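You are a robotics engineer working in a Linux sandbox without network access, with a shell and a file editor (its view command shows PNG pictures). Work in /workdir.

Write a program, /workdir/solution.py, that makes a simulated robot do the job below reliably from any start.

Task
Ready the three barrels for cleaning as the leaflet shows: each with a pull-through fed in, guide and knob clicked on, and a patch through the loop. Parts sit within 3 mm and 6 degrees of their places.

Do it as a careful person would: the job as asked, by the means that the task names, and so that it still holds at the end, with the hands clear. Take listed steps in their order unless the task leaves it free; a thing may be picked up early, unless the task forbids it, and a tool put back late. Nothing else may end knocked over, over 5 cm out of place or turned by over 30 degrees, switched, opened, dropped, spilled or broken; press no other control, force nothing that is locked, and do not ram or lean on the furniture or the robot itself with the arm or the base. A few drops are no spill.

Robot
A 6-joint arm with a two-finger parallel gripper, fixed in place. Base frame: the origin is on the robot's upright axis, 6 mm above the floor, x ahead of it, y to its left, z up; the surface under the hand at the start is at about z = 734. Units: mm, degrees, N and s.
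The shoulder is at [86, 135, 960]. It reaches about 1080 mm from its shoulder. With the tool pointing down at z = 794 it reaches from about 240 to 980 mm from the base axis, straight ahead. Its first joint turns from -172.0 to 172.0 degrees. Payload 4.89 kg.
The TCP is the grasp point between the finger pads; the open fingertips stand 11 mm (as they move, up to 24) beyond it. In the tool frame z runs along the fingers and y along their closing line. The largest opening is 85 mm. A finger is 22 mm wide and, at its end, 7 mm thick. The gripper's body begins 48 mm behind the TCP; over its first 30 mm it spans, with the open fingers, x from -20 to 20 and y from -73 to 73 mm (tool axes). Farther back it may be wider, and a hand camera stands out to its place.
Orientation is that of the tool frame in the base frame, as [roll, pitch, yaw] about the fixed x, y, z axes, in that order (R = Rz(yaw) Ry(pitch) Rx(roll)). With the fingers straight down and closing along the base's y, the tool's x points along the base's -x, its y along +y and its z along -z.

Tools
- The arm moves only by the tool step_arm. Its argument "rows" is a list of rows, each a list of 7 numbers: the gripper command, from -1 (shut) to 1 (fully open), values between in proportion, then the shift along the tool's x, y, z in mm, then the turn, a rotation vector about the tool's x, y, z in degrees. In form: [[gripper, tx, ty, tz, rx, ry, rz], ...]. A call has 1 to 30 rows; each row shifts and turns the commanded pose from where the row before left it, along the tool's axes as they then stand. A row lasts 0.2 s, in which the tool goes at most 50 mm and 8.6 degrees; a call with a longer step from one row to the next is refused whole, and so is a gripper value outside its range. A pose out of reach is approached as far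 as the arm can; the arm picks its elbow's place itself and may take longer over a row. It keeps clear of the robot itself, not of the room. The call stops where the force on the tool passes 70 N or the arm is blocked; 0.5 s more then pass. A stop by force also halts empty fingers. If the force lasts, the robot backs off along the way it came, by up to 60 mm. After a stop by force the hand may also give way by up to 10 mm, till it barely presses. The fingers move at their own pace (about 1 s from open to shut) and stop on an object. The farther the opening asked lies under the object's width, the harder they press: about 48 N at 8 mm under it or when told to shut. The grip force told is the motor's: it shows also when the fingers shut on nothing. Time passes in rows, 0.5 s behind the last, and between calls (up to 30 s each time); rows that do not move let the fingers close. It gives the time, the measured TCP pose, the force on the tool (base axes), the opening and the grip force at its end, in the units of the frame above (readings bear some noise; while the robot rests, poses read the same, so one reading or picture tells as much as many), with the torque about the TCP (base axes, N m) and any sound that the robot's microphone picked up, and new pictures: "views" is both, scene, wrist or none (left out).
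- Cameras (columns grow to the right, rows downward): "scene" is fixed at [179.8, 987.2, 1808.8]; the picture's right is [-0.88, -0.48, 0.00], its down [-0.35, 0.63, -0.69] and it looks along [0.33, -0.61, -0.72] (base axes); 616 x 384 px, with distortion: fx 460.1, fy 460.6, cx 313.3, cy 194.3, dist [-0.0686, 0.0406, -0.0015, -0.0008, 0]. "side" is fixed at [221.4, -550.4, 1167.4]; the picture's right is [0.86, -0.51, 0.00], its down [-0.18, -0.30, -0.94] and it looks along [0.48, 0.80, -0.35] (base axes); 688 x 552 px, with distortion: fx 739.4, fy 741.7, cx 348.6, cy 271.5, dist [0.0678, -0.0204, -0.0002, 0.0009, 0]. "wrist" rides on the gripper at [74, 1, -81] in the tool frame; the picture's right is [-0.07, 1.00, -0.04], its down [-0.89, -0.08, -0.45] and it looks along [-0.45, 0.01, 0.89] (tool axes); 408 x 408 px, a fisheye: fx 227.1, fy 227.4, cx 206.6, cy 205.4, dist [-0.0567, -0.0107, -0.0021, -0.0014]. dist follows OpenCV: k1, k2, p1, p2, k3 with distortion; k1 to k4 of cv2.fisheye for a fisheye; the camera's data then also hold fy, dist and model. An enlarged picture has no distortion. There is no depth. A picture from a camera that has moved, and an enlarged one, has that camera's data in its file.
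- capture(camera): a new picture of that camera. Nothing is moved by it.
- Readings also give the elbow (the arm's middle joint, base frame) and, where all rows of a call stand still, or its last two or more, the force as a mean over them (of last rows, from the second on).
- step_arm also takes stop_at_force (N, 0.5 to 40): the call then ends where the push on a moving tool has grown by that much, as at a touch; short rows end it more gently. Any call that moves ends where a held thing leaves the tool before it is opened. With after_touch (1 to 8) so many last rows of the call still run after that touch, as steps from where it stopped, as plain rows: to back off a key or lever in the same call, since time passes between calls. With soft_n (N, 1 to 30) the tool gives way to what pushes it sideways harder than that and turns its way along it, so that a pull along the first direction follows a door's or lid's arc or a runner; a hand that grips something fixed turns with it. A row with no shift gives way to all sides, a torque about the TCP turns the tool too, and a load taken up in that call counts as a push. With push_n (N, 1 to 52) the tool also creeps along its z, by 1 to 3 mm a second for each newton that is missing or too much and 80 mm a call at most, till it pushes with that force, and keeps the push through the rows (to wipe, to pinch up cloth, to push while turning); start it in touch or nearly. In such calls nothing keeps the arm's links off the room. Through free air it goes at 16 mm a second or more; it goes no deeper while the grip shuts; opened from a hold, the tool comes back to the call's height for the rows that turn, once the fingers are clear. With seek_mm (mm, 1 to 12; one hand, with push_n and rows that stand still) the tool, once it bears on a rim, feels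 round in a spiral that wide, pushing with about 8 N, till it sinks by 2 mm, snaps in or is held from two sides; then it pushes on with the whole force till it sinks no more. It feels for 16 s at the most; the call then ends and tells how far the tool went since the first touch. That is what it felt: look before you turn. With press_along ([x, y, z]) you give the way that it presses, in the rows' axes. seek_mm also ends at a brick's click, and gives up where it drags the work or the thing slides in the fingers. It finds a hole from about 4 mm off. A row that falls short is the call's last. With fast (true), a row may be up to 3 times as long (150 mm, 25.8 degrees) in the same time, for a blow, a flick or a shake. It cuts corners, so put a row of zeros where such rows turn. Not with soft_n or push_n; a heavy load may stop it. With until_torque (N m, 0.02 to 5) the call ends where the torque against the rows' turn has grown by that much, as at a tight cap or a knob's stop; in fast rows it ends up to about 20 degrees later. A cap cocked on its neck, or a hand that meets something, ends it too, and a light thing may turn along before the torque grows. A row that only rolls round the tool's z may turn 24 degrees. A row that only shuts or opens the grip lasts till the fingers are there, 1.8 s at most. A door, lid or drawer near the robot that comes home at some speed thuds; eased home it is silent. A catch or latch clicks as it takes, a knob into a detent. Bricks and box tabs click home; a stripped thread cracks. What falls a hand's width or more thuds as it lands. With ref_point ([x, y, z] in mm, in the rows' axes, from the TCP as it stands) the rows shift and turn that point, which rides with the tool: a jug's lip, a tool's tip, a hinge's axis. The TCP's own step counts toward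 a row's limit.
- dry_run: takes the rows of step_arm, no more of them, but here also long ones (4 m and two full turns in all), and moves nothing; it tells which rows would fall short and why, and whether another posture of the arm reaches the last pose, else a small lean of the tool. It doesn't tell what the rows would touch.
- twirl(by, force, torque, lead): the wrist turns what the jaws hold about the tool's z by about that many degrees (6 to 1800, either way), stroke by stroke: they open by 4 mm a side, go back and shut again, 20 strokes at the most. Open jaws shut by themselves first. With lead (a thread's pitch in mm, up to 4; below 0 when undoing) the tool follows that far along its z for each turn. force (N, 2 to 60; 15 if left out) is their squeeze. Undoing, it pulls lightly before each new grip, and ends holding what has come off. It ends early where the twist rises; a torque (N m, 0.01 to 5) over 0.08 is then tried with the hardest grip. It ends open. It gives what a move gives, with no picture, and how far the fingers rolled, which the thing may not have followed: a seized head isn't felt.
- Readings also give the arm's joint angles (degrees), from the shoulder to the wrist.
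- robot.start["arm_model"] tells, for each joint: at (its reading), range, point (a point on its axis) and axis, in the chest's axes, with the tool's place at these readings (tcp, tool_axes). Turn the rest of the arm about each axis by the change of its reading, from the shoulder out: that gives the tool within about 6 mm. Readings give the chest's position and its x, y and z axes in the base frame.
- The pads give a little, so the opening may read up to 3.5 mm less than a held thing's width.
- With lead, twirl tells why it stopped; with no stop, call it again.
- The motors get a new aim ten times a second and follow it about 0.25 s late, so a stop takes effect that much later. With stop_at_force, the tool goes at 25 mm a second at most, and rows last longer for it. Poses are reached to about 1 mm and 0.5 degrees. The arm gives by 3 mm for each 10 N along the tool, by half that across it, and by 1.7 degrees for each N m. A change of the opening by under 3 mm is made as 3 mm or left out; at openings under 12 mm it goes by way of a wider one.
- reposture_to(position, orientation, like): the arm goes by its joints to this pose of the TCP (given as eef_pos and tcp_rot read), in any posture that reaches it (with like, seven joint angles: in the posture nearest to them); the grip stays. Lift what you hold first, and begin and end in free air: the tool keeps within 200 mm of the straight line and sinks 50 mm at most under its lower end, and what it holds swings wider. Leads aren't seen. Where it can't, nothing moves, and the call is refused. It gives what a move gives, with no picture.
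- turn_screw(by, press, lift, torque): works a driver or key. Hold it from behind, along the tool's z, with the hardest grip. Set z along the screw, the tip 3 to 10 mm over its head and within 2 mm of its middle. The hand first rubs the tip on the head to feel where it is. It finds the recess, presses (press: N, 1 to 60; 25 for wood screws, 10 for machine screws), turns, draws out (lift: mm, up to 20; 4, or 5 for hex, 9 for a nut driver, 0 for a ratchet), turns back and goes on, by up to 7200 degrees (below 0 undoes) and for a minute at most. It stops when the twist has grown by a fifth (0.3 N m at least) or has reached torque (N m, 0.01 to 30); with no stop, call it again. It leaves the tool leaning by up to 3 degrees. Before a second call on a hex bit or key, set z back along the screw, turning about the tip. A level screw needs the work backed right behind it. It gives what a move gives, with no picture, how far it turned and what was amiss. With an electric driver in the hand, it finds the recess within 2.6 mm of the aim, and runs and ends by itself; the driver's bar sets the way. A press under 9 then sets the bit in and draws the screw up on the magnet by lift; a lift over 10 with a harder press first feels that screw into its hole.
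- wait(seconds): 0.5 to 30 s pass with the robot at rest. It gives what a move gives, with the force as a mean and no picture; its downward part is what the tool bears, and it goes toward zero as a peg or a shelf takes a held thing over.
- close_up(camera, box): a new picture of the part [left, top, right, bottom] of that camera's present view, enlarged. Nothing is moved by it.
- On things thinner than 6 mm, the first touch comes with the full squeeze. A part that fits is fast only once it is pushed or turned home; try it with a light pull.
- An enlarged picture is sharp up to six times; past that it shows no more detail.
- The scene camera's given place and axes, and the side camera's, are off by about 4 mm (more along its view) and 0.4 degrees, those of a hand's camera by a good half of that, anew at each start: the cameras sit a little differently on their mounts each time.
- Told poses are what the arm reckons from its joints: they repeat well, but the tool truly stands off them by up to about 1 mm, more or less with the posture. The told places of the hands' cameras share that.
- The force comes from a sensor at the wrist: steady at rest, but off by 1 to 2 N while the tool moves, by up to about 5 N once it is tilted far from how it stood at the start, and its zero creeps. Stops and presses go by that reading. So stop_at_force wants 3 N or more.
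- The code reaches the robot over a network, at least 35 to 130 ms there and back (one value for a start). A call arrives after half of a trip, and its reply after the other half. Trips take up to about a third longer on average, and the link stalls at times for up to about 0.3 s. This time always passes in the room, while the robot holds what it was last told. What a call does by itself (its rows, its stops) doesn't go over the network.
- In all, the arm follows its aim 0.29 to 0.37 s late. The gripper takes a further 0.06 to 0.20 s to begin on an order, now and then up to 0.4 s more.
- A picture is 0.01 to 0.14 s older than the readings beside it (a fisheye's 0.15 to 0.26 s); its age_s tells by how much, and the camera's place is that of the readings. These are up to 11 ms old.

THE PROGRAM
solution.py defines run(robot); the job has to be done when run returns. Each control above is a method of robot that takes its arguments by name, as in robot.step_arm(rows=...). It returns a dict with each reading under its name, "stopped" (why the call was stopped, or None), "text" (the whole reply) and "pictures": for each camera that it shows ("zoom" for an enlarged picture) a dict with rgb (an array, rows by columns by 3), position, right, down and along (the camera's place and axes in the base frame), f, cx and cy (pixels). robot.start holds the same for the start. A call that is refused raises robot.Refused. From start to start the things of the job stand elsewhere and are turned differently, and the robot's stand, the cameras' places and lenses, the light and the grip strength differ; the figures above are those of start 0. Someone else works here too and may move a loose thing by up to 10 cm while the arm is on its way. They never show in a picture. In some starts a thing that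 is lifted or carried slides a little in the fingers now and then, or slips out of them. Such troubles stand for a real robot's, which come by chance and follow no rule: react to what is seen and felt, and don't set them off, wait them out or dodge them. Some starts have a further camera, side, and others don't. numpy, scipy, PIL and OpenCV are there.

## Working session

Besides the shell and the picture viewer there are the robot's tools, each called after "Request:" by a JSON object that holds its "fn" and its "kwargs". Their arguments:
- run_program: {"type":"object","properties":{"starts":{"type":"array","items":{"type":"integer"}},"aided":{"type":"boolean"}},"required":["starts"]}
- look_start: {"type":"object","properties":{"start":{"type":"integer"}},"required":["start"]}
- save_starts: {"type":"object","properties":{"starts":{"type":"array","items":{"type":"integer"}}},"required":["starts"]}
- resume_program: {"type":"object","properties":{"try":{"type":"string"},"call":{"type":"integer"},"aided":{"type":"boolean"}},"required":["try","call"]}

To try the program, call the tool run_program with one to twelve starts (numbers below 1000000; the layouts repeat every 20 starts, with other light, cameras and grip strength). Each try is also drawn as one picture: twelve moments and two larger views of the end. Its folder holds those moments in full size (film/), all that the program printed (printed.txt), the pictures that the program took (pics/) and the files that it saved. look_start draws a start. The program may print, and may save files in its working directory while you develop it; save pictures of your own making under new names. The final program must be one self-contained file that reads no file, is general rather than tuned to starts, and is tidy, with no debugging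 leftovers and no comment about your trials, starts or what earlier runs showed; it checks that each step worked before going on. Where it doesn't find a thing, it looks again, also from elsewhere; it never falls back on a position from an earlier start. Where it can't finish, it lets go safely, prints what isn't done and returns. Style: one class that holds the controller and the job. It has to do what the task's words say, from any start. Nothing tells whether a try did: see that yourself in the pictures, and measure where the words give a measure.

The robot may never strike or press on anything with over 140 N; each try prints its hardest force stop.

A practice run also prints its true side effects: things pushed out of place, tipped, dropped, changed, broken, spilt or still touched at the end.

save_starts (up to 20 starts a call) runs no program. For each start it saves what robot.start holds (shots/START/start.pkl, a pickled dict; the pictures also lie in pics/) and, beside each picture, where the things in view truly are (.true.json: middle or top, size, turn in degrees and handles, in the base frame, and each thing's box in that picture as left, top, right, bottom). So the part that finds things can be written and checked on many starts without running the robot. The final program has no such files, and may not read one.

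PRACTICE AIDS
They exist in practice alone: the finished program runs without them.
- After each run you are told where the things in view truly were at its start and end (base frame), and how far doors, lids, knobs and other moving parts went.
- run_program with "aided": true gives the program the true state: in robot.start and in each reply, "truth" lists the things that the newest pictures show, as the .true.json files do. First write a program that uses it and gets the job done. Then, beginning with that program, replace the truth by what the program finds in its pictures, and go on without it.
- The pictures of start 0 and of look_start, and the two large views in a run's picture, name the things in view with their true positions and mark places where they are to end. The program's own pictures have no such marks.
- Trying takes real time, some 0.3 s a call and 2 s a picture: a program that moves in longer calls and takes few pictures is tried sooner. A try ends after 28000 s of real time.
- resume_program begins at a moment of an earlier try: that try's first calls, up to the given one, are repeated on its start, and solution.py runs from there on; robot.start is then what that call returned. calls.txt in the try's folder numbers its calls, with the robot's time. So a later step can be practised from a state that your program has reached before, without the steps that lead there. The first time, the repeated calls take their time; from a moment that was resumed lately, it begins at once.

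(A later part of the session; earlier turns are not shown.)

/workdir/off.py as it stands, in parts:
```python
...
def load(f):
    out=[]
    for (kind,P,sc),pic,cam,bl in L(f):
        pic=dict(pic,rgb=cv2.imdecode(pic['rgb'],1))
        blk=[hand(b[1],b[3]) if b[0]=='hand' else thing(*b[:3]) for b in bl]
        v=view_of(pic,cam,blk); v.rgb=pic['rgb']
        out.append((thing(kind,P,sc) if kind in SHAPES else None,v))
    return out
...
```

```bash
cd /workdir && sed -n 1,440p src/e_job.py
```

```text
# ---------------------------------------------------------------- the job

# For each part, in the leaflet's order: where along its axis and from which sides it may be gripped, its width there,
# the opening that holds it, its place in its lane, and the likely errors (shift, swing) of a rough pose from the
# search, for a part as it is laid out and for one that has been upset.
BORE = pose((0, 0, 44.7), turn(Y * -0.5))
PARTS = {
    'barrel': Record(grips=(25, 0, -25), sides=(0,), width=14, squeeze=0, place=BORE @ pose((-17.1, 0, 0)),
                     doubt=((5, 1.5, 2), (1.5, 0.5, 1.5)), upset=((6, 5, 4), (12, 2, 3))),
    'guide': Record(grips=(1,), sides=(0, 180), width=22.5, squeeze=0, place=BORE @ pose((86.3, 0, 0)),
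                    doubt=(2.5, (0, 1, 8)), upset=(4, (0, 12, 15))),
    'pull-through': Record(grips=(-35,), sides=(180,), width=3, squeeze=0, place=BORE @ pose((-9.5, 0, -1)),
                           doubt=((5, 1, 1.5), (20, 0.2, 0.6)), upset=((8, 3, 4), (25, 1.5, 1))),
    'knob': Record(grips=(0,), sides=(0,), width=22.5, squeeze=0, place=BORE @ pose((-150, 0, -1)),
                   doubt=(2.5, (0, 1, 8)), upset=(4, (0, 12, 15))),
    'patch': Record(grips=(17,), sides=(0, 180), width=9, squeeze=5.5, place=pose((CUP_X, 0, 45.3), UPRIGHT),
                    doubt=(3, (0, 2, 2)), upset=(4, (0, 12, 12))),
}
ROUGH_TABLE = 734
WORK_LOW, WORK_HIGH = (400, -330), (1060, 760)
SURE_MATCH, GOOD_MATCH, FAIR_MATCH = 0.68, 0.52, 0.42
NUDGES = 0.9 * np.array([(0, 0), (0, 1), (0, -1), (1, 0), (-1, 0), (0, 2), (0, -2)])
ROD, ROD_OPENING = 'pull-through', 15
FINGER_ROOM = 8.6
# How a barrel can rest aslant in the mouth of a pocket: its roll, and the offset and height of its axis there.
CRADLES = ((45, 6.9, 46.5), (60, 6.7, 45.4), (90, 4, 46.3), (120, 4, 50))


class Mishap(Exception):
    """A step went wrong; a new attempt may mend it."""


class Failure(Exception):
    """A step cannot be done."""


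class Job:
    def __init__(self, robot):
        self.robot = robot
        self.read(robot.start)
        self.opening = 85
        self.lens = robot.start['pictures']['wrist']
        self.mount = inv(self.tool) @ camera_of(self.lens)
        self.stand = None
        self.white = np.zeros(3)
        self.loose = []
        self.placed = {}
        self.done = set()
        self.clearing = []
        self.held = None
        self.snapped = False

    # ------------------------------------------------------------ what is known

    @property
    def scale(self):
        return self.stand.scale

    @property
    def table(self):
        return self.stand.pose[2, 3] if self.stand else ROUGH_TABLE

    def on_stand(self, *point):
        return apply(frame_of(self.stand), point)

    def lanes(self):
        """The lanes in the order of work: the farthest first, so that the hand need not reach over finished ones."""
        return sorted(LANES, key=lambda lane: -norm(self.on_stand(0, lane, 0) - SHOULDER))

    def carried(self, tool):
        return changed(self.held, pose=tool @ self.held.in_hand)

    def things(self):
        return ([self.stand] if self.stand else []) + self.loose + list(self.placed.values())

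    def goal(self, kind, lane):
        """A part's place. What lines up with a bore follows the barrel, which has some play in the stand."""
        def nominal(name):
            place = PARTS[name].place
            return self.stand.pose @ pose((place[:3, 3] + Y * lane) * self.scale, place[:3, :3])

        if kind in ('barrel', 'patch'):
            return nominal(kind)
        return self.placed['barrel', lane].pose @ inv(nominal('barrel')) @ nominal(kind)

    def bore(self, lane, x):
        """The frame on the axis of a lane's barrel, at the stand's x."""
        return self.placed['barrel', lane].pose @ pose(X * (x - PARTS['barrel'].place[0, 3]) * self.scale)

    def error_of(self, kind, lane):
        """A placed part's pose in the frame of its goal."""
        return inv(self.goal(kind, lane)) @ self.placed[kind, lane].pose

    # ------------------------------------------------------------ moving

    def read(self, reply):
        self.tool = pose(reply['eef_pos'], Rotation.from_euler('xyz', reply['tcp_rot'], degrees=True).as_matrix())
        self.width = reply['grip_width']
        self.gripping = self.width > 1.2 and reply['grip_force'] > 1
        self.force = np.array(reply.get('mean force', reply['force']))

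    def move(self, *goals, step=40, rest=0, touch=None):
        """Through the goals, from the measured pose. Tells whether a touch of that many newtons ended it early."""
        poses = [self.tool]
        for goal in goals:
            poses += path(poses[-1], goal, step)
        poses += poses[-1:] * rest
        steps = [inv(before) @ after for before, after in zip(poses, poses[1:])]
        rows = np.array([[self.opening / 42.5 - 1, *by[:3, 3], *turn_vector(by[:3, :3])] for by in steps]).tolist()
        for first in range(0, len(rows), 30):
            reply = self.robot.step_arm(rows=rows[first:first + 30], **({'stop_at_force': touch} if touch else {}))
            self.read(reply)
            self.snapped |= any(sound in reply['text'] for sound in ('snap', 'click'))
            if reply['stopped']:
                if touch and 'force' in reply['stopped']:
                    return True
                raise Mishap(reply['stopped'])
        return False

    def settle(self, goal):
        """To the goal, making up for what the joints' friction leaves undone."""
        for _ in range(3):
            self.move(goal, step=15, rest=1)
            if norm(self.tool[:3, 3] - goal[:3, 3]) < 0.5:
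                break

    def set_fingers(self, opening):
        self.opening = opening
        self.move(rest=3)

    def press(self, force, limit):
        """Creep along the fingers, no farther than the limit, till they bear with that force. Tells whether they do."""
        self.move(rest=3)
        start, free = self.tool, self.force
        for _ in range(20):
            missing = force - (free - self.force) @ start[:3, 2]
            if missing < 0.6 or (inv(start) @ self.tool)[2, 3] > limit:
                break
            self.move(self.tool @ pose(Z * np.clip(0.4 * missing, 0.6, 1)), rest=3)
        return missing < 0.6

    def lifted(self, tool):
        """The pose, raised so far that the hand and what it holds pass over everything."""
        moving = [hand(tool, self.opening)] + ([self.carried(tool)] if self.held else [])
        lowest = min(points_of(part)[:, 2].min() for part in moving)
        highest = max([points_of(other)[:, 2].max() for other in self.things()] + [self.table + 65])
        return shifted(tool, Z * max(highest + 14 - lowest, 0))

    def travel(self, goal, opening=None):
        """Up, across, and to the goal or to the lowest safe place over it."""
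        up = self.lifted(self.tool)
        if up[2, 3] > self.tool[2, 3] + 3:
            self.move(up, step=25)
        if opening is not None:
            self.opening = opening
        self.move(self.lifted(goal), rest=2 if self.held or abs(self.width - self.opening) < 3 else 5)

    def descend(self, tool, spare=0):
        """Bring the open fingers to a pose along their own line, or till they touch with that much to spare."""
        if not self.move(tool @ pose(-Z * 40), tool, step=8, touch=8):
            self.settle(tool)
        elif (inv(self.tool) @ tool)[2, 3] < spare:
            self.move(self.tool @ pose(-Z * 2))
        else:
            self.move(tool @ pose(-Z * 45), step=15)
            raise Mishap('the fingers met something on their way')

    # ------------------------------------------------------------ seeing

    def look(self, points, margin):
        """An enlarged picture of the points and about that many millimetres around them."""
        lens, local = self.lens, apply(inv(self.tool @ self.mount), np.reshape(points, (-1, 3)))
        off_axis = np.arccos(unit(local)[:, 2:])
        radius = lens['f'] * off_axis * np.polyval([*lens['dist'][::-1], 1], off_axis ** 2)
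        pixels = (lens['cx'], lens['cy']) + radius * unit(local[:, :2])
        half = np.ptp(pixels, axis=0).max() / 2 + lens['f'] * np.arctan(margin / norm(local, axis=1).mean())
        half, middle = int(np.clip(half, 30, 125)), (pixels.min(0) + pixels.max(0)) / 2
        column, row = np.clip(middle, half, np.array(lens['rgb'].shape[1::-1]) - half).astype(int).tolist()
        reply = self.robot.close_up(camera='wrist', box=[column - half, row - half, column + half, row + half])
        blockers = [hand(self.tool, self.width), *self.things()] + ([self.carried(self.tool)] if self.held else [])
        return view_of(reply['pictures']['zoom'], self.tool @ self.mount, blockers)

    def look_along(self, part):
        """Enlarged pictures of those stretches of a part that are before the camera."""
        low, high = part.shape.low[0], part.shape.high[0]
        count = int((high - low) / 110) + 1
        centres = apply(frame_of(part), np.outer(low + (np.arange(count) + 0.5) * (high - low) / count, X))
        return [self.look(centre, (high - low) / count / 2 + 15) for centre in centres
                if angle(apply(inv(self.tool @ self.mount), centre), Z) < 44]

    def face(self, point, azimuth, tilt, distance):
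        """Bring the camera to look at a point from that side, tilted so far from overhead."""
        axes = turn(Z * azimuth) @ DOWN
        eye = point + distance * turn(Z * azimuth) @ turn(Y * tilt) @ Z
        self.travel(within_reach(pose(eye - axes @ self.mount[:3, 3], axes), point), None if self.held else 85)

    def overview(self, x, y):
        point = np.array([x, y, self.table])
        self.face(point, 180, 7, 420)
        return self.look(point, 190)

    def survey(self, attempt):
        """Pictures of the whole work area, each attempt from other places."""
        shift = (0, 50, -50)[attempt % 3]
        across = np.array([-120, 100, 320, 540]) + shift
        return [self.overview(x, y) for x, row in ((620 + shift, across), (850 + shift, across[::-1])) for y in row]

    def find_stand(self):
        for attempt in range(3):
            views = self.survey(attempt)
            for rough in search('stand', views, self.white, WORK_LOW, WORK_HIGH, self.table, 1, 3):
                rough.pose = shifted(rough.pose, -Z * PLATE_TOP)
                stand = best_fit([changed(way, scale=scale) for way in either_way(rough) for scale in (0.93, 1.03)],
                                 showing(views, rough), 6, (0, 0, 3), 0.04)
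                if stand.match > GOOD_MATCH:
                    self.stand = stand
                    return views
        raise Mishap('the stand is not to be seen')

    def calibrate(self):
        """Measure how the camera sits on the hand, the stand's place and scale, and the colour of the light."""
        views, yaw = [], heading_of(self.stand.pose[:3, 0])
        inward = yaw + 90 * np.sign((SHOULDER - self.stand.pose[:3, 3]) @ self.stand.pose[:3, 1])
        for x, azimuth in ((95, yaw), (-20, inward), (95, yaw + 180)):
            self.face(self.on_stand(x, 0, 25), azimuth, 20, 210)
            views.append(self.look(self.on_stand(x, 0, 25), 85))

        def stand_at(by):
            return changed(self.stand, pose=self.stand.pose @ pose(by[:3], turn(Z * by[3])), scale=self.scale + by[4])

        def mount_at(by):
            return pose(self.mount[:3, 3] + (by[5], by[6], 0), self.mount[:3, :3] @ turn(by[7:10]))

        by, match = fit(lambda by: [(stand_at(by), view)
                                    for view in wobbled(views, by[10:], inv(self.mount) @ mount_at(by))],
                        [3, 3, 4, 0.7, 0.012, 3, 3, 0.3, 0.3, 0.3, *[0.04] * 6])
        self.stand, self.mount = stand_at(by), mount_at(by)
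        self.set_fingers(30)
        view = changed(self.look(apply(self.tool, (11, 0, 6)), 33), blockers=[])
        marks = best_fit([pads(self.tool @ pose(Z * z), self.width) for z in range(-8, 9, 2)], [view], (0.2, 0.3, 2), 0)
        if min(match, marks.match) < SURE_MATCH:
            raise Mishap('the camera could not be calibrated')
        depth = (inv(self.tool) @ marks.pose)[2, 3]
        self.mount, self.stand.pose = shifted(self.mount, -Z * depth), shifted(self.stand.pose, Z * depth)
        view = self.look(self.on_stand(POCKET_X, 0, 36), 75)
        rims = [self.on_stand(POCKET_X + x, lane + y, 36) for lane in LANES for x in range(-18, 19, 3) for y in (-13, 13)]
        grey = np.median(sample(view.tone, project(view, [rims]))[0], axis=0)
        self.white = grey - grey.mean()

    def accounted_for(self, point, sight):
        """Whether a line of sight meets a known part, or what stands on the stand's plate."""
        heights = np.arange(0, 80, 2)
        line = point + np.outer(self.table + heights - point[2], sight)
        return min(clearance(self.things()[1:], line).min(), clearance([self.stand], line[heights > 17]).min()) < 3

    def recognise(self, guesses, views, shift):
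        """The part as the views show it: about as one of the guesses has it, or else in any way that it may lie."""
        spec = PARTS[guesses[0].kind]
        part = best_fit(guesses, views, shift, spec.doubt[1])
        if part.match < SURE_MATCH:
            fallen = best_fit(postures(guesses[0], self.table), views, *spec.upset)
            fallen = best_fit(lengthwise(fallen), views, (4, 2, 2), np.divide(spec.upset[1], 2))
            if fallen.match > part.match + 0.06:
                return fallen
        return part

    def take_stock(self, kind, views, low=WORK_LOW, high=WORK_HIGH):
        """Add the parts of that kind which the views show to the loose ones, till all three are known."""
        def wanted():
            return sum(other.kind == kind for other in self.things()) < len(LANES)

        doubtful = []
        for rough in search(kind, views, self.white, low, high, self.table, self.scale, 10, self.accounted_for):
            if wanted() and not self.accounted_for(rough.pose[:3, 3], rough.sight):
                part = self.recognise(either_way(rough), showing(views, rough), PARTS[kind].doubt[0])
                if part.match > GOOD_MATCH and not self.known_already(part):
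                    (self.loose if part.match > SURE_MATCH else doubtful).append(part)
        for part in sorted(doubtful, key=lambda part: -part.match * part.score ** 0.5):
            if wanted() and not self.known_already(part):
                self.loose.append(changed(part, rank=1))

    def known_already(self, part):
        """Whether a part would lie where something else is."""
        return clearance(self.things(), part.pose[None, :3, 3])[0] < PARTS[part.kind].width / 4

    def inspect(self, part, least=GOOD_MATCH):
        """The part as measured from two sides, or None if it is not there. A doubtful sight gets a second round."""
        for aside in (0, 25):
            middle, views = part.pose[:3, 3], []
            if part.kind in ('guide', 'knob'):
                tilt, azimuths = 34, heading_of(part.pose[:3, 0]) + np.array([0, 180])
            elif part.kind == ROD:
                tilt, azimuths = 22, heading_of(part.pose[:3, 0]) + np.array([-90, 90])
            else:
                tilt, azimuths = 26, heading_of(SHOULDER - middle) + np.array([-50, 50])
            for azimuth in sorted(azimuths + aside, key=lambda azimuth: angle(heading(azimuth), self.tool[:3, 0])):
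                self.face(middle, azimuth, tilt, 230)
                views += self.look_along(part)
            seen = self.recognise(either_way(part), views, 2.5)
            if seen.match > SURE_MATCH or seen.match < 0.35:
                break
            part = seen if seen.match > GOOD_MATCH else part
        return changed(seen, views=views) if seen.match > least else None

    def find(self, kind):
        """A loose part of that kind, freshly measured. What is not where it was is looked for nearby, then all over."""
        surveys = 0
        for _ in range(10):
            known = [part for part in self.loose if part.kind == kind]
            if known:
                expected = min(known, key=lambda part: (part.rank, norm(part.pose[:3, 3] - SHOULDER)))
                self.loose = [part for part in self.loose if part is not expected]
                part = self.inspect(expected)
                if part and not self.known_already(part):
                    return part
                near = expected.pose[:2, 3]
                self.take_stock(kind, [self.overview(*near)], near - 250, near + 250)
            elif surveys < 3:
                self.take_stock(kind, self.survey(surveys))
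                surveys += 1
        raise Failure(f'no {kind} is to be seen')

    def move_stand(self, stand):
        for part in self.placed.values():
            part.pose = stand.pose @ inv(self.stand.pose) @ part.pose
        self.stand = stand

    def follow_stand(self, lane, x):
        """Measure the stand and a lane's barrel anew from where the hand is. Tells whether the stand was there."""
        view = self.look(self.on_stand(x, lane / 2, 30), 70)
        guesses = [changed(self.stand, pose=self.stand.pose @ pose(X * drag)) for drag in (0, -8, 8)]
        stand = best_fit(guesses, [view], (2, 1.5, 0), (0, 0, 0.4))
        if stand.match < FAIR_MATCH:
            return False
        self.move_stand(stand)
        if ('barrel', lane) in self.placed:
            barrel = changed(self.placed['barrel', lane], pose=self.goal('barrel', lane))
            barrel = fitted(barrel, [view], (0.4, 0.4, 0), (0, 0, 0.15), wobble=0)
            if barrel.match > GOOD_MATCH:
                self.placed['barrel', lane] = barrel
        return True

    def find_stand_again(self):
        middle = self.stand.pose[:2, 3]
        views = [self.overview(*self.on_stand(x, 0, 0)[:2]) for x in (-130, 130)]
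        guesses = [self.stand]
        for rough in search('stand', views, self.white, middle - 330, middle + 330, self.table, self.scale, 3):
            guesses += [changed(self.stand, pose=shifted(way.pose, -Z * PLATE_TOP)) for way in either_way(rough)
                        if way.pose[:3, 0] @ self.stand.pose[:3, 0] > 0]
        views = [changed(view, blockers=view.blockers[:1]) for view in views]
        self.move_stand(best_fit(guesses, views, (7, 7, 0), (0, 0, 3)))

    def check_lane(self, lane, x, axes, opening=None):
        """Look at a lane from just over its point x, with the tool's axes as they will stand there."""
        for _ in range(3):
            point = self.on_stand(x, lane, 35)
            self.travel(within_reach(pose(point - axes @ (45, 0, 95), axes), point), opening)
            if self.follow_stand(lane, x):
                return
            self.find_stand_again()
        raise Mishap('the stand is not to be seen')

    def see_rod(self, lane, low, high, offsets, rolls=(0,)):
        """Measure a lane's pull-through by its stretch from low to high. Tells whether that was to be seen."""
        rod, along = self.placed[ROD, lane], self.error_of(ROD, lane)[0, 3]
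        piece = cropped(rod, (rod.shape.edges[:, 0] > low) & (rod.shape.edges[:, 0] < high))
        guesses = [changed(piece, pose=rolled(self.goal(ROD, lane) @ pose(X * (along + offset)), roll))
                   for offset in offsets for roll in rolls]
        view = self.look(np.vstack([points_of(guess) for guess in guesses]), 8)
        seen = best_fit(guesses, [view], (1.5, 0.7, 0.2), (12 * (len(rolls) > 1), 0, 0), 0, 0.02)
        if seen.match > 0.45:
            rod.pose = seen.pose
        return seen.match > 0.45

    def see_tip(self, lane):
        return self.see_rod(lane, TIP_X - 1, NECK_X + 20, np.arange(-3, 13, 3))

    def see_neck(self, lane):
        """How much of the dark rod shows between the muzzle and its brass tip."""
        rod, muzzle = self.placed[ROD, lane], self.bore(lane, MUZZLE_X)
        lengths = np.arange(-2, 30, 0.1)
        line = apply(muzzle, np.outer(-lengths, X) - Z)
        view = self.look(line, 8)
        across = unit(np.cross(muzzle[:3, 0], view.camera[:3, 3] - line[0]))
        tone = sample(view.tone, project(view, [line + by * across for by in (-1, -0.5, 0, 0.5, 1)])) - self.white
        brass = np.median(tone[..., 0] - tone[..., 2], axis=0)
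        neck = lengths[np.cumsum(np.clip(brass - 0.42, -0.2, 0.2)).argmin()]
        DEV.neck = view, apply(muzzle, (-neck, 0, -1)), brass
        rod.pose = muzzle @ pose((-neck - NECK_X * self.scale, 0, -1.2))
        return neck

    def see_loop(self, lane, offsets):
        return self.see_rod(lane, CRIMP_X - 1, END_X + 1, offsets, range(-75, 90, 30))

    def see_held(self, in_hand, shift, swing):
        """Where the held part is seen in the tool's frame, and whether that looks other than the given pose.

        Only its side towards the camera shows. The pads leave it free in their own plane only, and flatten a patch.
        """
        part, spec = changed(self.held, pose=self.tool @ in_hand), PARTS[self.held.kind]
        part = cropped(part, apply(inv(self.tool), points_of(part))[:, 0] > -18)
        view = self.look(points_of(part), 14)
        grip = apply(in_hand, X * part.grip)
        soft = spec.squeeze > 0
        girth = min((self.width - 0.5) / spec.width / self.scale, 1) if soft else 1

        def slid(by):
            return rolled(shifted(swung(in_hand, by[3:6], grip), by[:3]), by[6])

        def shown(by):
            return changed(part, pose=self.tool @ np.diag([1, girth + by[7], 1, 1]) @ slid(by))

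        by, match = fit(lambda by: [(shown(by), view)],
                        [0.5, 0.4, shift, 0.7, swing, 0.7, 4 * (part.kind == 'barrel'), 0.07 * soft])
        if match < FAIR_MATCH:
            raise Mishap(f'the {part.kind} is not in the fingers')
        return slid(by), outline_shift(shown(by * (np.arange(8) == 7)), shown(by), view) > 3.5

    def check_held(self, swing=4):
        """Follow any slide of the held part since it was last seen."""
        seen, slid = self.see_held(self.held.in_hand, 2.5, swing)
        if slid:
            self.held.in_hand, self.held.slid = seen, True

    # ------------------------------------------------------------ handling

    def room(self, tool, opening):
        """How much room the hand has at that pose; below zero if it can't get there and away."""
        return clearance(self.things(), points_of(hand(tool, opening)), 10).min() if workable(tool) else -1

    def tool_for(self, kind, goal, in_hand, room=0):
        """The most upright tool pose that brings a part, held so, to its goal; round parts may roll."""
        tools = goal @ (ROLLS[:1] if kind == 'barrel' else ROLLS) @ inv(in_hand)
        cost = tilt_of(tools) - tools[:, :3, 0] @ self.tool[:3, 0]
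        for tool in tools[np.argsort(cost)]:
            if tilt_of(tool) < 60 and self.room(tool, PARTS[kind].width + 10) >= room:
                return tool
        return None
```

```bash
cd /workdir && sed -n 441,880p src/e_job.py
```

```text
    def plan_grasp(self, part, goal):
        """The grasp, as upright as reach and neighbours allow, that takes the part to its goal; None if there is none."""
        spec, lowest = PARTS[part.kind], points_of(part)[:, 2].min()
        floor = min(self.table + 11, lowest + 0.5)
        options = []
        for grip, side, pitch in product(spec.grips, spec.sides, PITCHES):
            grasps = ROLLS @ pose(X * grip * self.scale, turn(Y * pitch) @ turn(Z * side) @ DOWN)
            tools, placing = part.pose @ grasps, tilt_of(goal @ grasps)
            placing = placing if part.kind == 'barrel' else placing.min()
            costs = tilt_of(tools) + placing + abs(grip - spec.grips[0]) / 2 - tools[:, :3, 0] @ self.tool[:3, 0]
            usable = np.maximum(tilt_of(tools), placing) < 60
            options += [(cost, grip * self.scale, tool) for cost, tool in zip(costs[usable], tools[usable])]
        best = None
        for (cost, grip, tool), gap in product(sorted(options, key=lambda option: option[0]), (12, 7)):
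            if best and cost > best.cost:
                break
            tool, opening = tool @ pose(Z * (6 - fingertip(spec.width))), spec.width * self.scale + gap
            depth = min(points_of(hand(tool, width))[:, 2].min() for width in (spec.width, opening))
            back = max(floor - depth, 0) / -tool[2, 2]
            tool = tool @ pose(-Z * back)
            along = abs(tool[:3, 2] @ part.pose[:3, 0])
            if (6 - back) * np.sqrt(max(1 - along ** 2, 0)) + 11 * along < 0.5 or (tool @ self.mount)[2, 3] < floor + 55:
                continue
            room = self.room(tool, opening)
            cost += 4 * back + 4 * max(6 - room, 0) + 3 * (12 - gap)
            if room > 0.5 and not (best and cost > best.cost):
                if self.tool_for(part.kind, goal, inv(tool) @ part.pose, 1) is not None:
                    best = Record(cost=cost, on_part=inv(part.pose) @ tool, grip=grip, opening=opening, back=back)
        return best

    def pick(self, part, grasp):
        """Take the part, with a last look from just over it, and lift it. Near the ground the fingers feel for that."""
        spec = PARTS[part.kind]
        self.travel(part.pose @ grasp.on_part @ pose(-Z * 65), grasp.opening)
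        views = self.look_along(part)
        if views and fitted(part, views, 1, (2, 0.5, 0.5)).match < FAIR_MATCH:
            raise Mishap(f'the {part.kind} has moved')
        part = fitted(part, views + part.views, 0.7, (part.kind == 'barrel', 0.3, 0.5))
        tool = part.pose @ grasp.on_part
        if grasp.back > 3:
            self.descend(tool @ pose(-Z * 2.5))
            if self.press(3, grasp.back):
                self.move(self.tool @ pose(Z * (fingertip(grasp.opening) - fingertip(spec.width) - 1.3)))
        else:
            self.descend(tool, 3.5 - grasp.back)
        self.set_fingers(spec.squeeze)
        if not (self.gripping and -4 < self.width - spec.width * self.scale < 2):
            raise Mishap(f'the fingers missed the {part.kind}')
        self.held = changed(part, in_hand=centred(inv(self.tool) @ part.pose, grasp.grip), grip=grasp.grip, slid=False)
        self.held.in_hand, _ = self.see_held(self.held.in_hand, 0.4, 0.25)
        self.move(shifted(self.tool, Z * 25), step=8)

    def release(self):
        """Open the fingers a little, and draw them off the part."""
        part, self.held = self.carried(self.tool), None
        self.set_fingers(self.width + 12)
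        self.move(self.tool @ pose(-Z * 30), step=15)
        return part

    def aim(self, goal):
        """The tool pose that brings the held part to the goal."""
        tool = self.tool_for(self.held.kind, goal, self.held.in_hand)
        if tool is None:
            raise Mishap(f'the {self.held.kind} cannot be put in place as it is held')
        return tool

    def lower(self, goal, over):
        """Lower the held part to its goal, feeling about where it lands too high. Tells whether it got there."""
        self.travel(self.aim(goal))
        self.check_held()
        self.move(shifted(self.aim(goal), Z * (over + 4)), step=8, rest=2, touch=6)
        for nudge in NUDGES:
            self.check_held()
            tool = shifted(self.aim(goal), self.stand.pose[:3, :2] @ nudge)
            self.settle(shifted(tool, Z * over))
            if not self.move(shifted(tool, Z * 2), step=3, touch=6):
                self.move(shifted(self.tool, Z * (tool[2, 3] - self.tool[2, 3])), step=1, rest=2, touch=6)
            self.check_held(swing=0)
            if self.carried(self.tool).pose[2, 3] < goal[2, 3] + 3:
                return True
            self.move(shifted(self.tool, Z * (tool[2, 3] + over - self.tool[2, 3])), step=8)
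        return False

    def set_down(self, place):
        """Leave the held part at a place off the stand, lowering it till it bears."""
        tool = self.aim(place)
        self.travel(tool)
        if not self.move(shifted(tool, Z * 8), step=8, touch=6):
            self.move(shifted(tool, -Z * 8), step=2, touch=5)
        self.loose.append(self.release())

    def free_spot(self, height):
        """A point that high over the barrels' rack, which is empty once they are in the stand."""
        spots = np.vstack([apply(lain, [-20 * X, 25 * X]) for lain in self.clearing])
        return np.array([*spots[clearance(self.things(), spots).argmax(), :2], self.table + 9 + height * self.scale])

    def lay_open(self, part):
        """Take a short part by its ends, since something is in the way at its sides, and lay it in the open."""
        axes = axes_along(np.cross(part.pose[:3, 0], Z)) @ DOWN
        length, radius = 2 * (part.shape.high[:2] - 1) * self.scale * (1, 0.5)
        offset = pose(((0, 8, -8)[part.rank % 3], 0, 1.5 - fingertip(length)))
        tool = max((pose(part.pose[:3, 3], axes) @ offset @ pose(axes=turn(Z * side)) for side in (0, 180)),
                   key=lambda tool: -abs(arm_state(tool).roll))
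        if self.room(tool, length + 10) < 0:
            raise Mishap(f'the {part.kind} lies where it cannot be gripped')
        self.travel(tool, length + 10)
        self.descend(tool, 2)
        self.set_fingers(length - 4)
        if not self.gripping:
            raise Mishap(f'the fingers missed the {part.kind}')
        self.held = changed(part, in_hand=inv(self.tool) @ part.pose, rank=-1)
        self.set_down(pose(self.free_spot(radius), axes_along(part.pose[:3, 0] * (1, 1, 0))))

    def right_barrel(self, barrel):
        """Rest a barrel aslant in the nearest pocket, where it lies on its side and one grip cannot turn it up."""
        lane, roll = self.lanes()[-1], abs(roll_of(barrel.pose))
        in_pocket = norm(barrel.pose[:3, 3] - self.goal('barrel', lane)[:3, 3]) < 15
        for (lean, offset, height), side in product(CRADLES, (1, -1)):
            block, fork = self.on_stand(POCKET_X, lane - side * offset, height), self.on_stand(FORK_X, lane, 44.2)
            rest = rolled(pose(block, axes_along(block - fork)), side * lean)
            rest = rest @ pose(X * (PARTS['barrel'].place[0, 3] - POCKET_X) * self.scale)
            grasp = self.plan_grasp(barrel, rest) if lean < roll + (-8 if in_pocket else 50) else None
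            if grasp:
                self.pick(barrel, grasp)
                self.check_lane(lane, POCKET_X, self.aim(rest)[:3, :3])
                if not self.lower(rest, 16):
                    break
                return self.loose.append(changed(self.release(), rank=-1))
        raise Mishap('the barrel cannot be turned up')

    def fetch(self, kind, goal):
        """Pick up a part of that kind in such a way that it can be put at the goal."""
        for _ in range(5):
            part = self.find(kind)
            if kind == 'patch' and part.pose[2, 0] < 0:
                part.pose = part.pose @ pose(axes=turn(Z * 180))
            short_and_level = part.shape.high[0] < 30 and abs(part.pose[2, 0]) < 0.45
            try:
                grasp = self.plan_grasp(part, goal)
                if grasp and not (short_and_level and part.rank >= 2):
                    return self.pick(part, grasp)
                if kind == 'barrel':
                    self.right_barrel(part)
                elif short_and_level:
                    self.lay_open(part)
                else:
                    raise Mishap(f'the {kind} lies where it cannot be gripped')
            except Mishap:
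                if not self.held:
                    self.loose.append(changed(part, rank=max(part.rank, 0) + 1))
                raise
        raise Mishap(f'the {kind} does not come to lie so that it can be gripped')

    def line_up(self, goal, offset):
        """Bring the held part to stand so far along its axis from the goal, and give the tool pose for the goal."""
        way = goal[:3, 0] * offset
        self.travel(shifted(self.aim(goal), way))
        self.check_held()
        if self.move(shifted(self.aim(goal), way + 4 * unit(way)), step=8, rest=2, touch=6):
            raise Mishap(f'the {self.held.kind} met something on the way down')
        self.check_held()
        tool = self.aim(goal)
        self.settle(shifted(tool, way))
        return tool

    # ------------------------------------------------------------ the leaflet's steps

    def seat_barrel(self, lane):
        self.check_lane(lane, POCKET_X, self.aim(self.goal('barrel', lane))[:3, :3])
        if not self.lower(self.goal('barrel', lane), 18):
            raise Mishap('the barrel does not go into its pocket')

    def click_guide(self, lane):
        self.snapped = False
        for force, beyond in ((6, 1.5), (12, 3), (20, 4)):
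            self.check_lane(lane, 80, self.aim(self.goal('guide', lane))[:3, :3])
            goal = self.goal('guide', lane)
            tool, inward = self.line_up(goal, 15), -goal[:3, 0]
            self.move(shifted(tool, inward * beyond), step=1.5, rest=2, touch=force)
            if self.snapped or self.move(shifted(tool, -inward * 18), step=2, touch=4):
                return self.move(tool, step=1.5)
        raise Mishap('the guide does not click on')

    def first_stroke(self, lane):
        """Where a pull-through is when it has gone in so far that the fingers come to the guide."""
        return self.bore(lane, FUNNEL_X - PARTS[ROD].grips[0]) @ pose(X * 15)

    def start_rod(self, lane):
        self.check_lane(lane, 90, self.aim(self.first_stroke(lane))[:3, :3])
        tool = self.line_up(self.first_stroke(lane), self.held.grip - TIP_X * self.scale - 11)
        if self.held.slid:
            raise Mishap('the pull-through has slid in the fingers')
        start = self.tool
        if self.move(tool, step=5, touch=3.5) and norm((self.tool - tool)[:3, 3]) > 25:
            self.move(start, step=10)
            raise Mishap('the pull-through does not go into the bore')
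        self.follow_stand(lane, 75)

    def feed_rod(self, lane):
        """Push the pull-through home by the end of its loop, so that it finds its own way through the bore.

        It sags while it stands far out, so the fingers rise at first. Where it binds, they back off to free it.
        """
        def pusher(along):
            sag = 0.22 * max(along / self.scale - 115, 0)
            behind = pose((END_X * self.scale + 11 + along, 0, fingertip(0) - 7 - sag), turn(Z * 180) @ DOWN)
            return about_axis(self.goal(ROD, lane), behind)

        along = self.error_of(ROD, lane)[0, 3] + 8
        if along < 20:
            return self.centre_loop(lane, 0)
        self.check_lane(lane, CUP_X - 20, pusher(0)[:3, :3], 0)
        self.travel(pusher(along))
        self.descend(pusher(along))
        for _ in range(9):
            before = self.stand.pose
            bound = self.move(pusher(max(along - 30, 0)), step=4, rest=1, touch=3.5)
            if not self.follow_stand(lane, CUP_X - 40):
                break
            along = (inv(self.tool) @ pusher(0))[0, 3]
            self.placed[ROD, lane].pose = self.goal(ROD, lane) @ pose(X * along)
            if along < 4:
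                break
            if bound or norm((self.stand.pose - before)[:3, 3]) > 3:
                self.move(self.tool @ pose(-X * 4))
        self.move(self.tool @ pose(-X * 4), self.tool @ pose((-4, 0, -30)), step=10)
        if along >= 4:
            raise Mishap('the pull-through sticks in the bore')
        self.centre_loop(lane, 0)

    def lose_rod(self, lane):
        """Have a pull-through that is not where it should be pushed in anew, from as far out as it can be."""
        self.placed[ROD, lane].pose = self.first_stroke(lane)
        raise Mishap('the loop is not over the cup')

    def centre_loop(self, lane, offset):
        """Take the pull-through by its crimp, and shift and roll it till its loop lies open over the cup."""
        crimp = pose((LOOP_X * self.scale - 11, 0, 18), DOWN)
        self.check_lane(lane, CUP_X - 10, about_axis(self.goal(ROD, lane), crimp)[:3, :3], ROD_OPENING)
        goal = self.goal(ROD, lane)
        towards_robot = 38 * np.sign((goal[:3, 3] - SHOULDER) @ goal[:3, 1])
        for attempt in range(8):
            if not (self.see_loop(lane, (-3, 1, 5)) or self.see_loop(lane, range(-27, 20, 4))):
                self.lose_rod(lane)
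            error = self.error_of(ROD, lane)
            roll = (roll_of(error) + 90) % 180 - 90
            if abs(error[0, 3] - offset) < 1.3 and abs(roll) < 35:
                return
            upright = inv(goal) @ about_axis(goal, crimp)
            leans = (0, 0) if abs(roll) < 35 else (towards_robot, 0) if roll * towards_robot > 0 else (0, towards_robot)
            here, there = (rolled(goal @ pose(X * x), lean) @ upright for x, lean in zip((error[0, 3], offset), leans))
            if attempt == 0:
                self.descend(goal @ pose(X * error[0, 3]) @ upright)
            self.settle(here)
            self.set_fingers(0)
            self.settle(there)
            self.set_fingers(ROD_OPENING)
            self.placed[ROD, lane].pose = goal @ pose(X * offset)
            self.move(goal @ pose(X * offset) @ upright, rest=2)
        raise Mishap('the loop does not stay over the cup')

    def hang_knob(self, lane):
        """Push the knob over the tip. The pull-through gives way to that, so the knob is canted to draw it out again."""
        self.check_lane(lane, MUZZLE_X, self.aim(self.goal('knob', lane))[:3, :3])
        if not self.see_tip(lane):
            raise Mishap('no tip shows at the muzzle')
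        goal = self.goal('knob', lane) @ pose((0, self.error_of(ROD, lane)[1, 3], -0.6))
        grip = inv(goal) @ self.line_up(goal, -19)
        self.snapped = False
        for cant in (7.5, 9, 10):
            self.move(goal @ pose(X * 10 * self.scale) @ grip, step=1.5, rest=2, touch=4)
            canted = swung(grip, -Y * cant * (not self.snapped), X * 9)
            self.move(*(goal @ pose(X * x) @ canted for x in (9 * self.scale, -2)), step=1.5, rest=3)
            if self.see_neck(lane) > FINGER_ROOM:
                return
        self.move(goal @ pose(X * -19) @ grip, step=5)
        self.see_tip(lane)
        raise Mishap('the tip does not go into the knob')

    def see_knob(self, lane):
        """Measure a hanging knob, and give how deep the tip sits in it."""
        knob = changed(self.placed['knob', lane], pose=self.placed[ROD, lane].pose @ pose(X * (TIP_X - 4) * self.scale))
        knob = fitted(knob, [self.look(points_of(knob), 12)], (2, 0.5, 0.5), (0, 4, 2))
        if knob.match < FAIR_MATCH:
            self.give_up_place('knob', lane)
        self.placed['knob', lane] = knob
        return (inv(self.placed[ROD, lane].pose) @ knob.pose)[0, 3] / self.scale + KNOB_HALF - TIP_X

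    def click_knob(self, lane):
        """Pinch the knob home: one fingertip bears on the rod behind its tip, the other is behind the knob."""
        side = np.sign((SHOULDER - self.stand.pose[:3, 3]) @ self.stand.pose[:3, 1])
        axes = turn(Y * -5) @ turn(Z * 90 * side) @ DOWN
        for force in (3, 3, 4.5, 4.5, 6, None):
            over = about_axis(self.goal('knob', lane), pose(Z * 24, axes))
            self.check_lane(lane, MUZZLE_X - 10, over[:3, :3], 55)
            neck, depth = self.see_neck(lane), self.see_knob(lane)
            if self.snapped or (force is None and depth > KNOB_DEPTH - 0.7):
                return self.centre_loop(lane, 0)
            if neck < FINGER_ROOM:
                self.centre_loop(lane, -2)
            elif force:
                gap = min((neck - 7) / 2, 1.5)
                opening = (NECK_X - TIP_X - depth + 2 * KNOB_HALF) * self.scale + gap + 2
                edge = pose((NECK_X * self.scale + gap, 0, 1.5), axes) @ pose((0, -side * opening / 2, -fingertip(opening)))
                tool = about_axis(self.placed[ROD, lane].pose, edge)
                self.set_fingers(opening)
                self.descend(tool @ pose(-Z * 3))
                if not self.press(force, 9):
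                    raise Mishap('the finger does not find the pull-through')
                self.set_fingers(2 * KNOB_HALF * self.scale + 1.5)
                self.move(self.tool @ pose(-Z * 1.5))
                self.set_fingers(self.width + 4)
                self.move(self.tool @ pose(-Z * 30), step=8)
        raise Mishap('the knob does not click on')

    def insert_patch(self, lane):
        self.check_lane(lane, CUP_X - 20, self.aim(self.goal('patch', lane))[:3, :3])
        if not self.lower(self.goal('patch', lane), 36):
            raise Mishap('the patch does not go through the loop into the cup')

    def give_up_place(self, kind, lane):
        self.loose.append(changed(self.placed.pop((kind, lane)), rank=-1))
        self.done.discard((kind, lane))
        raise Mishap(f'the {kind} is not at its place')

    def confirm(self, kind, lane):
        """See from two sides that a part sits at its place."""
        part = self.inspect(changed(self.placed[kind, lane], pose=self.goal(kind, lane), sight=Z), FAIR_MATCH)
        if part:
            self.placed[kind, lane] = part
        error = self.error_of(kind, lane)
        askew = norm(turn_vector(error[:3, :3])) if kind == 'barrel' else angle(error[:3, 0], X)
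        if not part or norm(error[:3, 3]) > 3 or askew > 6:
            self.give_up_place(kind, lane)

    # ------------------------------------------------------------ the whole

    def get_bearings(self):
        self.stand, self.loose, told = None, [], self.mount
        views = self.find_stand()
        self.calibrate()
        views = [changed(view, camera=view.camera @ inv(told) @ self.mount) for view in views]
        for kind in PARTS:
            self.take_stock(kind, views)

    def clear_feed_line(self, lane):
        """Move any patch that stands in a pull-through's way to where the barrels have lain."""
        for patch in [part for part in self.loose if part.kind == 'patch']:
            x, y, z = apply(inv(frame_of(self.stand)), patch.pose[:3, 3])
            if 160 < x < 440 and abs(y - lane) < (38 if x < 215 else 26) and z > 20:
                self.loose = [part for part in self.loose if part is not patch]
                patch, place = self.inspect(patch), pose(self.free_spot(25.8), UPRIGHT)
                grasp = patch and self.plan_grasp(patch, place)
                if grasp:
                    self.pick(patch, grasp)
                    self.set_down(place)

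    def install(self, kind, lane):
        """Fetch a part, put it in its lane and finish it there."""
        put, finish = {'barrel': (self.seat_barrel, None), 'guide': (self.click_guide, None),
                       ROD: (self.start_rod, self.feed_rod), 'knob': (self.hang_knob, self.click_knob),
                       'patch': (self.insert_patch, None)}[kind]
        if (kind, lane) not in self.placed:
            if kind == ROD:
                self.clear_feed_line(lane)
            if kind == 'patch' or (kind == 'knob' and self.error_of(ROD, lane)[0, 3] > 2):
                self.feed_rod(lane)
            self.fetch(kind, self.first_stroke(lane) if kind == ROD else self.goal(kind, lane))
            if kind == 'barrel':
                self.clearing.append(self.held.pose)
            put(lane)
            self.placed[kind, lane] = self.release()
        if finish:
            finish(lane)
        if kind != ROD:
            self.confirm(kind, lane)
        self.done.add((kind, lane))

    def free_hand(self):
        """Put a held part back where it came from, or note that it has fallen; let go of anything else."""
        self.move(rest=3)
        if self.held and self.gripping:
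            self.set_down(self.held.pose)
        elif self.held:
            fallen = self.carried(self.tool).pose
            self.loose.append(changed(self.held, pose=shifted(fallen, Z * (self.held.pose - fallen)[2, 3]), sight=Z, rank=-1))
            self.held = None
        elif self.gripping:
            self.set_fingers(min(self.width + 12, 85))

    def attempt(self, times, step, *arguments):
        """Do a step, anew after each mishap. Tells whether it got done."""
        for count in range(times):
            try:
                if count or self.held or self.gripping:
                    self.free_hand()
                step(*arguments)
                return True
            except (Mishap, self.robot.Refused) as mishap:
                self.report(mishap)
            except Failure as failure:
                self.report(failure)
                break
        return False

    def report(self, mishap):
        print(f'Mishap: {mishap}.')

    def withdraw(self):
        self.travel(within_reach(shifted(self.lifted(self.tool), Z * 100), self.tool[:3, 3]), 85)

    def assemble(self):
        lanes = self.lanes()
        for kind in PARTS:
            for lane in 2 * lanes:
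                if (kind, lane) not in self.done:
                    self.attempt(6, self.install, kind, lane)
            lanes = [lane for lane in lanes if (kind, lane) in self.done]

    def run(self):
        if self.attempt(3, self.get_bearings):
            self.assemble()
        self.attempt(3, self.withdraw)
        for kind in PARTS:
            missing = sum((kind, lane) not in self.done for lane in LANES)
            if missing:
                print(f'Not done: {kind} in {missing} of the {len(LANES)} lanes.')


def run(robot):
    Job(robot).run()
```

```bash
cd /workdir && cat off.py && cat runs/039_start47/log.txt | cut -c1-200 | head -30 && ls runs/039_start47 | head -50
```

```text
import pickle, json, time, glob, sys, os
from PIL import Image
for f in sorted(glob.glob('/workdir/src/[a-e]_*.py')): exec(compile(open(f).read(),f,'exec'))
np.set_printoptions(precision=2, suppress=True, linewidth=200)
def L(f): return pickle.load(open(f,'rb'))
def V(f,corr=np.eye(4),w=None):
    z=L(f); tool=pose(z['p'],z['R'])
    v=view_of(z,camera_of(z)@corr,[] if w is None else [hand(tool,w)]); v.rgb=z['rgb']; v.tool=tool; return v
def draw(pairs,k=2,label=None):
    ims={}
    for part,v in pairs:
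        key=id(v.tone)
        if key not in ims: ims[key]=cv2.resize(v.rgb if hasattr(v,'rgb') else np.clip(np.exp(v.tone)-50,0,255).astype(np.uint8),None,fx=k,fy=k,interpolation=cv2.INTER_CUBIC)
        if part is None: continue
        p,t=visible_edges(part,v)
        for u in project(v,apply(frame_of(part),p)): cv2.circle(ims[key],tuple(int(x) for x in np.rint(((u+.5)*k-.5)*16)),16,(255,0,255),-1,cv2.LINE_AA,4)
    out=list(ims.values())
    if label: cv2.putText(out[0],label,(3,16),0,0.55,(255,0,0),2)
    return out
def show(ims,cols=2,size=None):
    size=size or ims[0].shape[1]
    ims=[cv2.resize(i,(size,round(i.shape[0]*size/i.shape[1])),interpolation=cv2.INTER_AREA) for i in ims]
    h=max(i.shape[0] for i in ims); ims=[np.pad(i,((0,h-i.shape[0]),(0,0),(0,0))) for i in ims]
    while len(ims)%cols: ims.append(ims[0]*0)
    Image.fromarray(np.vstack([np.hstack(ims[i:i+cols]) for i in range(0,len(ims),cols)])).save('/workdir/v/m.png')
STARTS=[0,2,3,5,6,8,10,11,14,15,16,19]
def load(f):
    out=[]
    for (kind,P,sc),pic,cam,bl in L(f):
        pic=dict(pic,rgb=cv2.imdecode(pic['rgb'],1))
        blk=[hand(b[1],b[3]) if b[0]=='hand' else thing(*b[:3]) for b in bl]
        v=view_of(pic,cam,blk); v.rgb=pic['rgb']
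        out.append((thing(kind,P,sc) if kind in SHAPES else None,v))
    return out
def sequences(kind,pattern='runs/035*'):
    for d in sorted(glob.glob(pattern)):
        seq=[];k=None
        for l in open(d+'/log.txt'):
            if '=====' in l: k=l.split()[3]
            if ' grasp ' in l or '=====' in l:
                if seq: yield seq
                seq=[]
            if l.rstrip().endswith('_held') and k==kind: seq.append(d+'/'+l.split()[-1]+'.pkl')
        if seq: yield seq
  0    0 ===== barrel -52.9
  6  161 inspect barrel [894.7 578.5 761.7] -0.18/56 by [-41.4  -1.5  -9.5] [  -2.7 -129.  -125. ] err [96.  82.8 -3.2] d001_ins
  8  174 stock barrel [817.7 481.9 770.2] 0.82
 20  204 inspect barrel [807.3 485.2 768.8] -0.64/112 by [-3.   4.4 -9.7] [ 0.4 -0.7 -0.5] err [  8.7 -10.8   5. ] d002_ins
 22  215 stock barrel [821.4 480.  762.3] 0.74
 34  241 inspect barrel [807.  485.3 768.4] -0.62/112 by [ -4.8  -2.  -15.7] [ 0.5 -2.8  3.1] err [  8.4 -10.8   4.6] d003_ins
 36  253 stock barrel [818.3 481.  771. ] 0.77
 48  282 inspect barrel [807.2 485.  768.7] -0.63/112 by [ -3.7   5.2 -10.3] [-0.2 -0.6  0.2] err [  8.6 -11.    4.8] d004_ins
 50  294 stock barrel [818.5 480.8 771.2] 0.80
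 62  323 inspect barrel [807.6 485.  768.5] -0.63/112 by [-3.9  5.8 -9.8] [ 0.6 -0.6  0.2] err [  9.  -11.    4.6] d005_ins
 64  334 stock barrel [817.1 481.5 771.3] 0.75
 76  362 inspect barrel [807.2 485.1 768.8] -0.63/112 by [-3.2 10.3  0. ] [60.9 -2.8  0.2] err [  8.7 -10.9   5. ] d006_ins
 78  374 stock barrel [825.  478.8 758. ] 0.79
 90  402 inspect barrel [807.3 484.1 766.1] -0.49/112 by [ -4.   -3.2 -19.5] [123.6  -1.1   5.2] err [ 14.9 -11.7  -3.4] d007_ins
 92  414 stock barrel [814.1 475.7 769.5] 0.80
104  438 inspect barrel [807.1 485.1 768.8] -0.62/112 by [-9.2  3.1 -6.6] [ 1.5 -0.7  0.7] err [  8.5 -10.9   5. ] d008_ins
106  448 stock barrel [818.1 480.9 771.8] 0.76
118  475 inspect barrel [807.3 485.1 768.6] -0.64/112 by [-3.8  5.9 -9.7] [-0.2 -0.7  0.3] err [  8.8 -10.9   4.8] d009_ins
120  486 stock barrel [816.9 481.  771.7] 0.77
132  513 inspect barrel [807.5 485.  768.6] -0.64/112 by [-3.4 -1.  10.1] [152.1  -1.2  -2.3] err [  8.9 -11.1   4.8] d010_ins
134  524 stock barrel [821.4 480.3 762.8] 0.74
134  524 MISHAP no barrel is to be seen
calls.txt
d001_ins.pkl
d001_ins.png
d002_ins.pkl
d002_ins.png
d003_ins.pkl
d003_ins.png
d004_ins.pkl
d004_ins.png
d005_ins.pkl
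d005_ins.png
d006_ins.pkl
d006_ins.png
d007_ins.pkl
d007_ins.png
d008_ins.pkl
d008_ins.png
d009_ins.pkl
d009_ins.png
d010_ins.pkl
d010_ins.png
film
film.png
log.txt
moves.txt
pics
printed.txt
solution.py
state0.pkl
```

View /workdir/runs/039_start47/d002_ins.png

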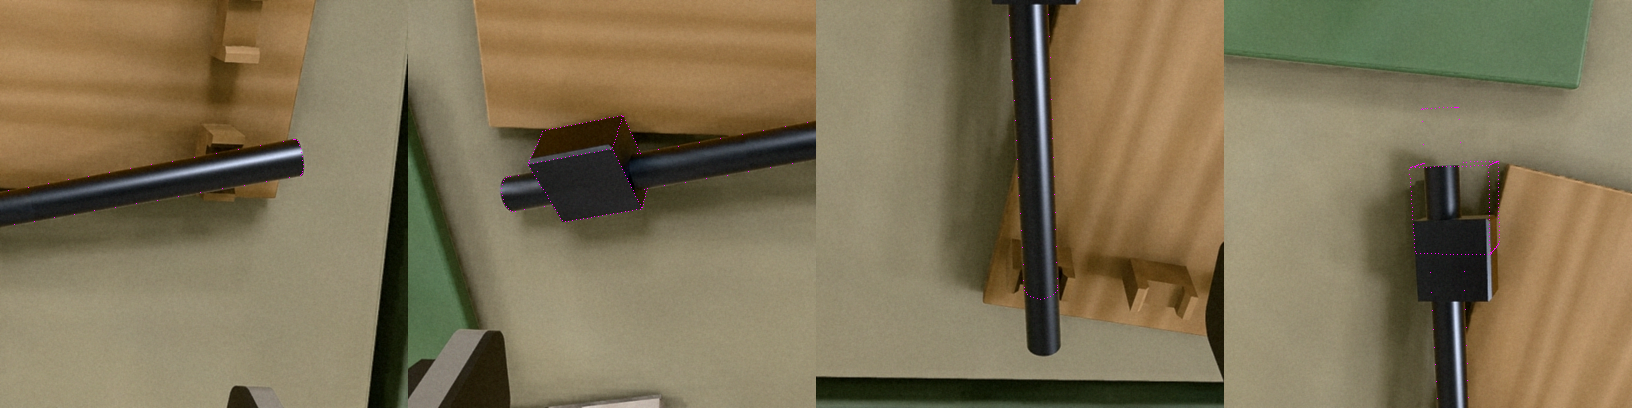

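```bash
cd /workdir && python3 -c "
import pickle,glob,numpy as np
np.set_printoptions(precision=1,suppress=True)
for d in ('035_start44','035_start47','035_start48'):
    for f in sorted(glob.glob('runs/%s/state*'%d)):
        n=int(f.split('state')[1][:-4])
        if n<112:
            S=pickle.load(open(f,'rb')); print(f,S['mount'][:3,3],[p[1][:3,3] for p in S['loose'] if p[0]=='barrel'])
S=pickle.load(open('runs/039_start47/state0.pkl','rb')); print(S['mount'][:3,3],[p[1][:3,3] for p in S['loose'] if p[0]=='barrel'])
"; grep -n '^11[2-5] ' runs/035_start47/moves.txt | cut -c1-100; head -2 runs/039_start47/moves.txt | cut -c1-100; tail -12 runs/039_start47/solution.py
```

```text
runs/035_start44/state25.pkl [ 75.5   5.7 -83.8] [array([919.8, 514.7, 769.7]), array([826.6, 490.5, 769.3]), array([873.2, 502.6, 769.7])]
runs/035_start44/state61.pkl [ 75.5   5.7 -83.8] [array([919.8, 514.7, 769.7]), array([873.2, 502.6, 769.7])]
runs/035_start44/state99.pkl [ 75.5   5.7 -83.8] [array([919.8, 514.7, 769.7])]
runs/035_start47/state25.pkl [ 82.6  -2.  -84.9] [array([693.2, 514.9, 767.6]), array([743.3, 504.7, 768. ]), array([793.6, 494.8, 768. ])]
runs/035_start47/state61.pkl [ 82.6  -2.  -84.9] [array([743.3, 504.7, 768. ]), array([793.6, 494.8, 768. ])]
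runs/035_start47/state97.pkl [ 82.6  -2.  -84.9] [array([793.6, 494.8, 768. ])]
runs/035_start48/state25.pkl [ 79.9  -2.9 -84.6] [array([794.3, 542.2, 771.3]), array([844.1, 539.8, 771.3]), array([893.9, 537.2, 771.4])]
runs/035_start48/state62.pkl [ 79.9  -2.9 -84.6] [array([844.1, 539.8, 771.3]), array([893.9, 537.2, 771.4])]
runs/035_start48/state98.pkl [ 79.9  -2.9 -84.6] [array([893.9, 537.2, 771.4])]
[ 79.9  -2.9 -84.6] [array([893.9, 537.2, 771.4])]
63:113 [788.6, 471.7, 811.8] [179.9, -0.2, -101.3] F [0.2, 0.2, -2.7] M [-0.04, 0.01, 0.01] w 12.2 4
64:114 [788.0, 471.6, 858.9] [179.9, -0.2, -101.3] F [-0.2, 0.2, 0.1] M [-0.05, -0.05, 0.0] w 0.0 2 
65:115 [788.0, 471.6, 858.8] [179.9, -0.2, -101.3] F [-0.14, 0.2, -0.08] M [-0.11, -0.04, 0.0] w 0.0
1 [861.6, 505.8, 887.6] [-173.1, 9.8, -112.7] F [-0.8, 0.26, -0.19] M [-0.04, -0.2, -0.02] w 84.7 0.
4 [849.5, 529.0, 886.7] [168.1, 9.5, 161.8] F [-0.62, 0.25, -0.4] M [-0.03, -0.12, 0.01] w 84.7 0.0 
    t=time.time()
    try: main(robot)
    except Exception as e: log(traceback.format_exc()); print('EXC',repr(e))
    print('calls',DEV.calls,'pics',DEV.pics,'real %.0f cpu %.0f'%(time.time()-t,time.process_time()))
def main(robot):
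    import glob
    p=np.array(robot.start['eef_pos']); 
    for d in ('035_start44','035_start47','035_start48'):
        if any(str(robot.start['eef_pos']) in l for l in open('/workdir/runs/%s/moves.txt'%d)): break
    n=max(n for n in (int(f.split('state')[1][:-4]) for f in glob.glob('/workdir/runs/%s/state*'%d)) if n<112)
    s=resumed(robot,'%s/state%d.pkl'%(d,n)); s.opening=0
    s.attempt(6,s.install,'barrel',s.lanes()[-1]); s.withdraw()
```

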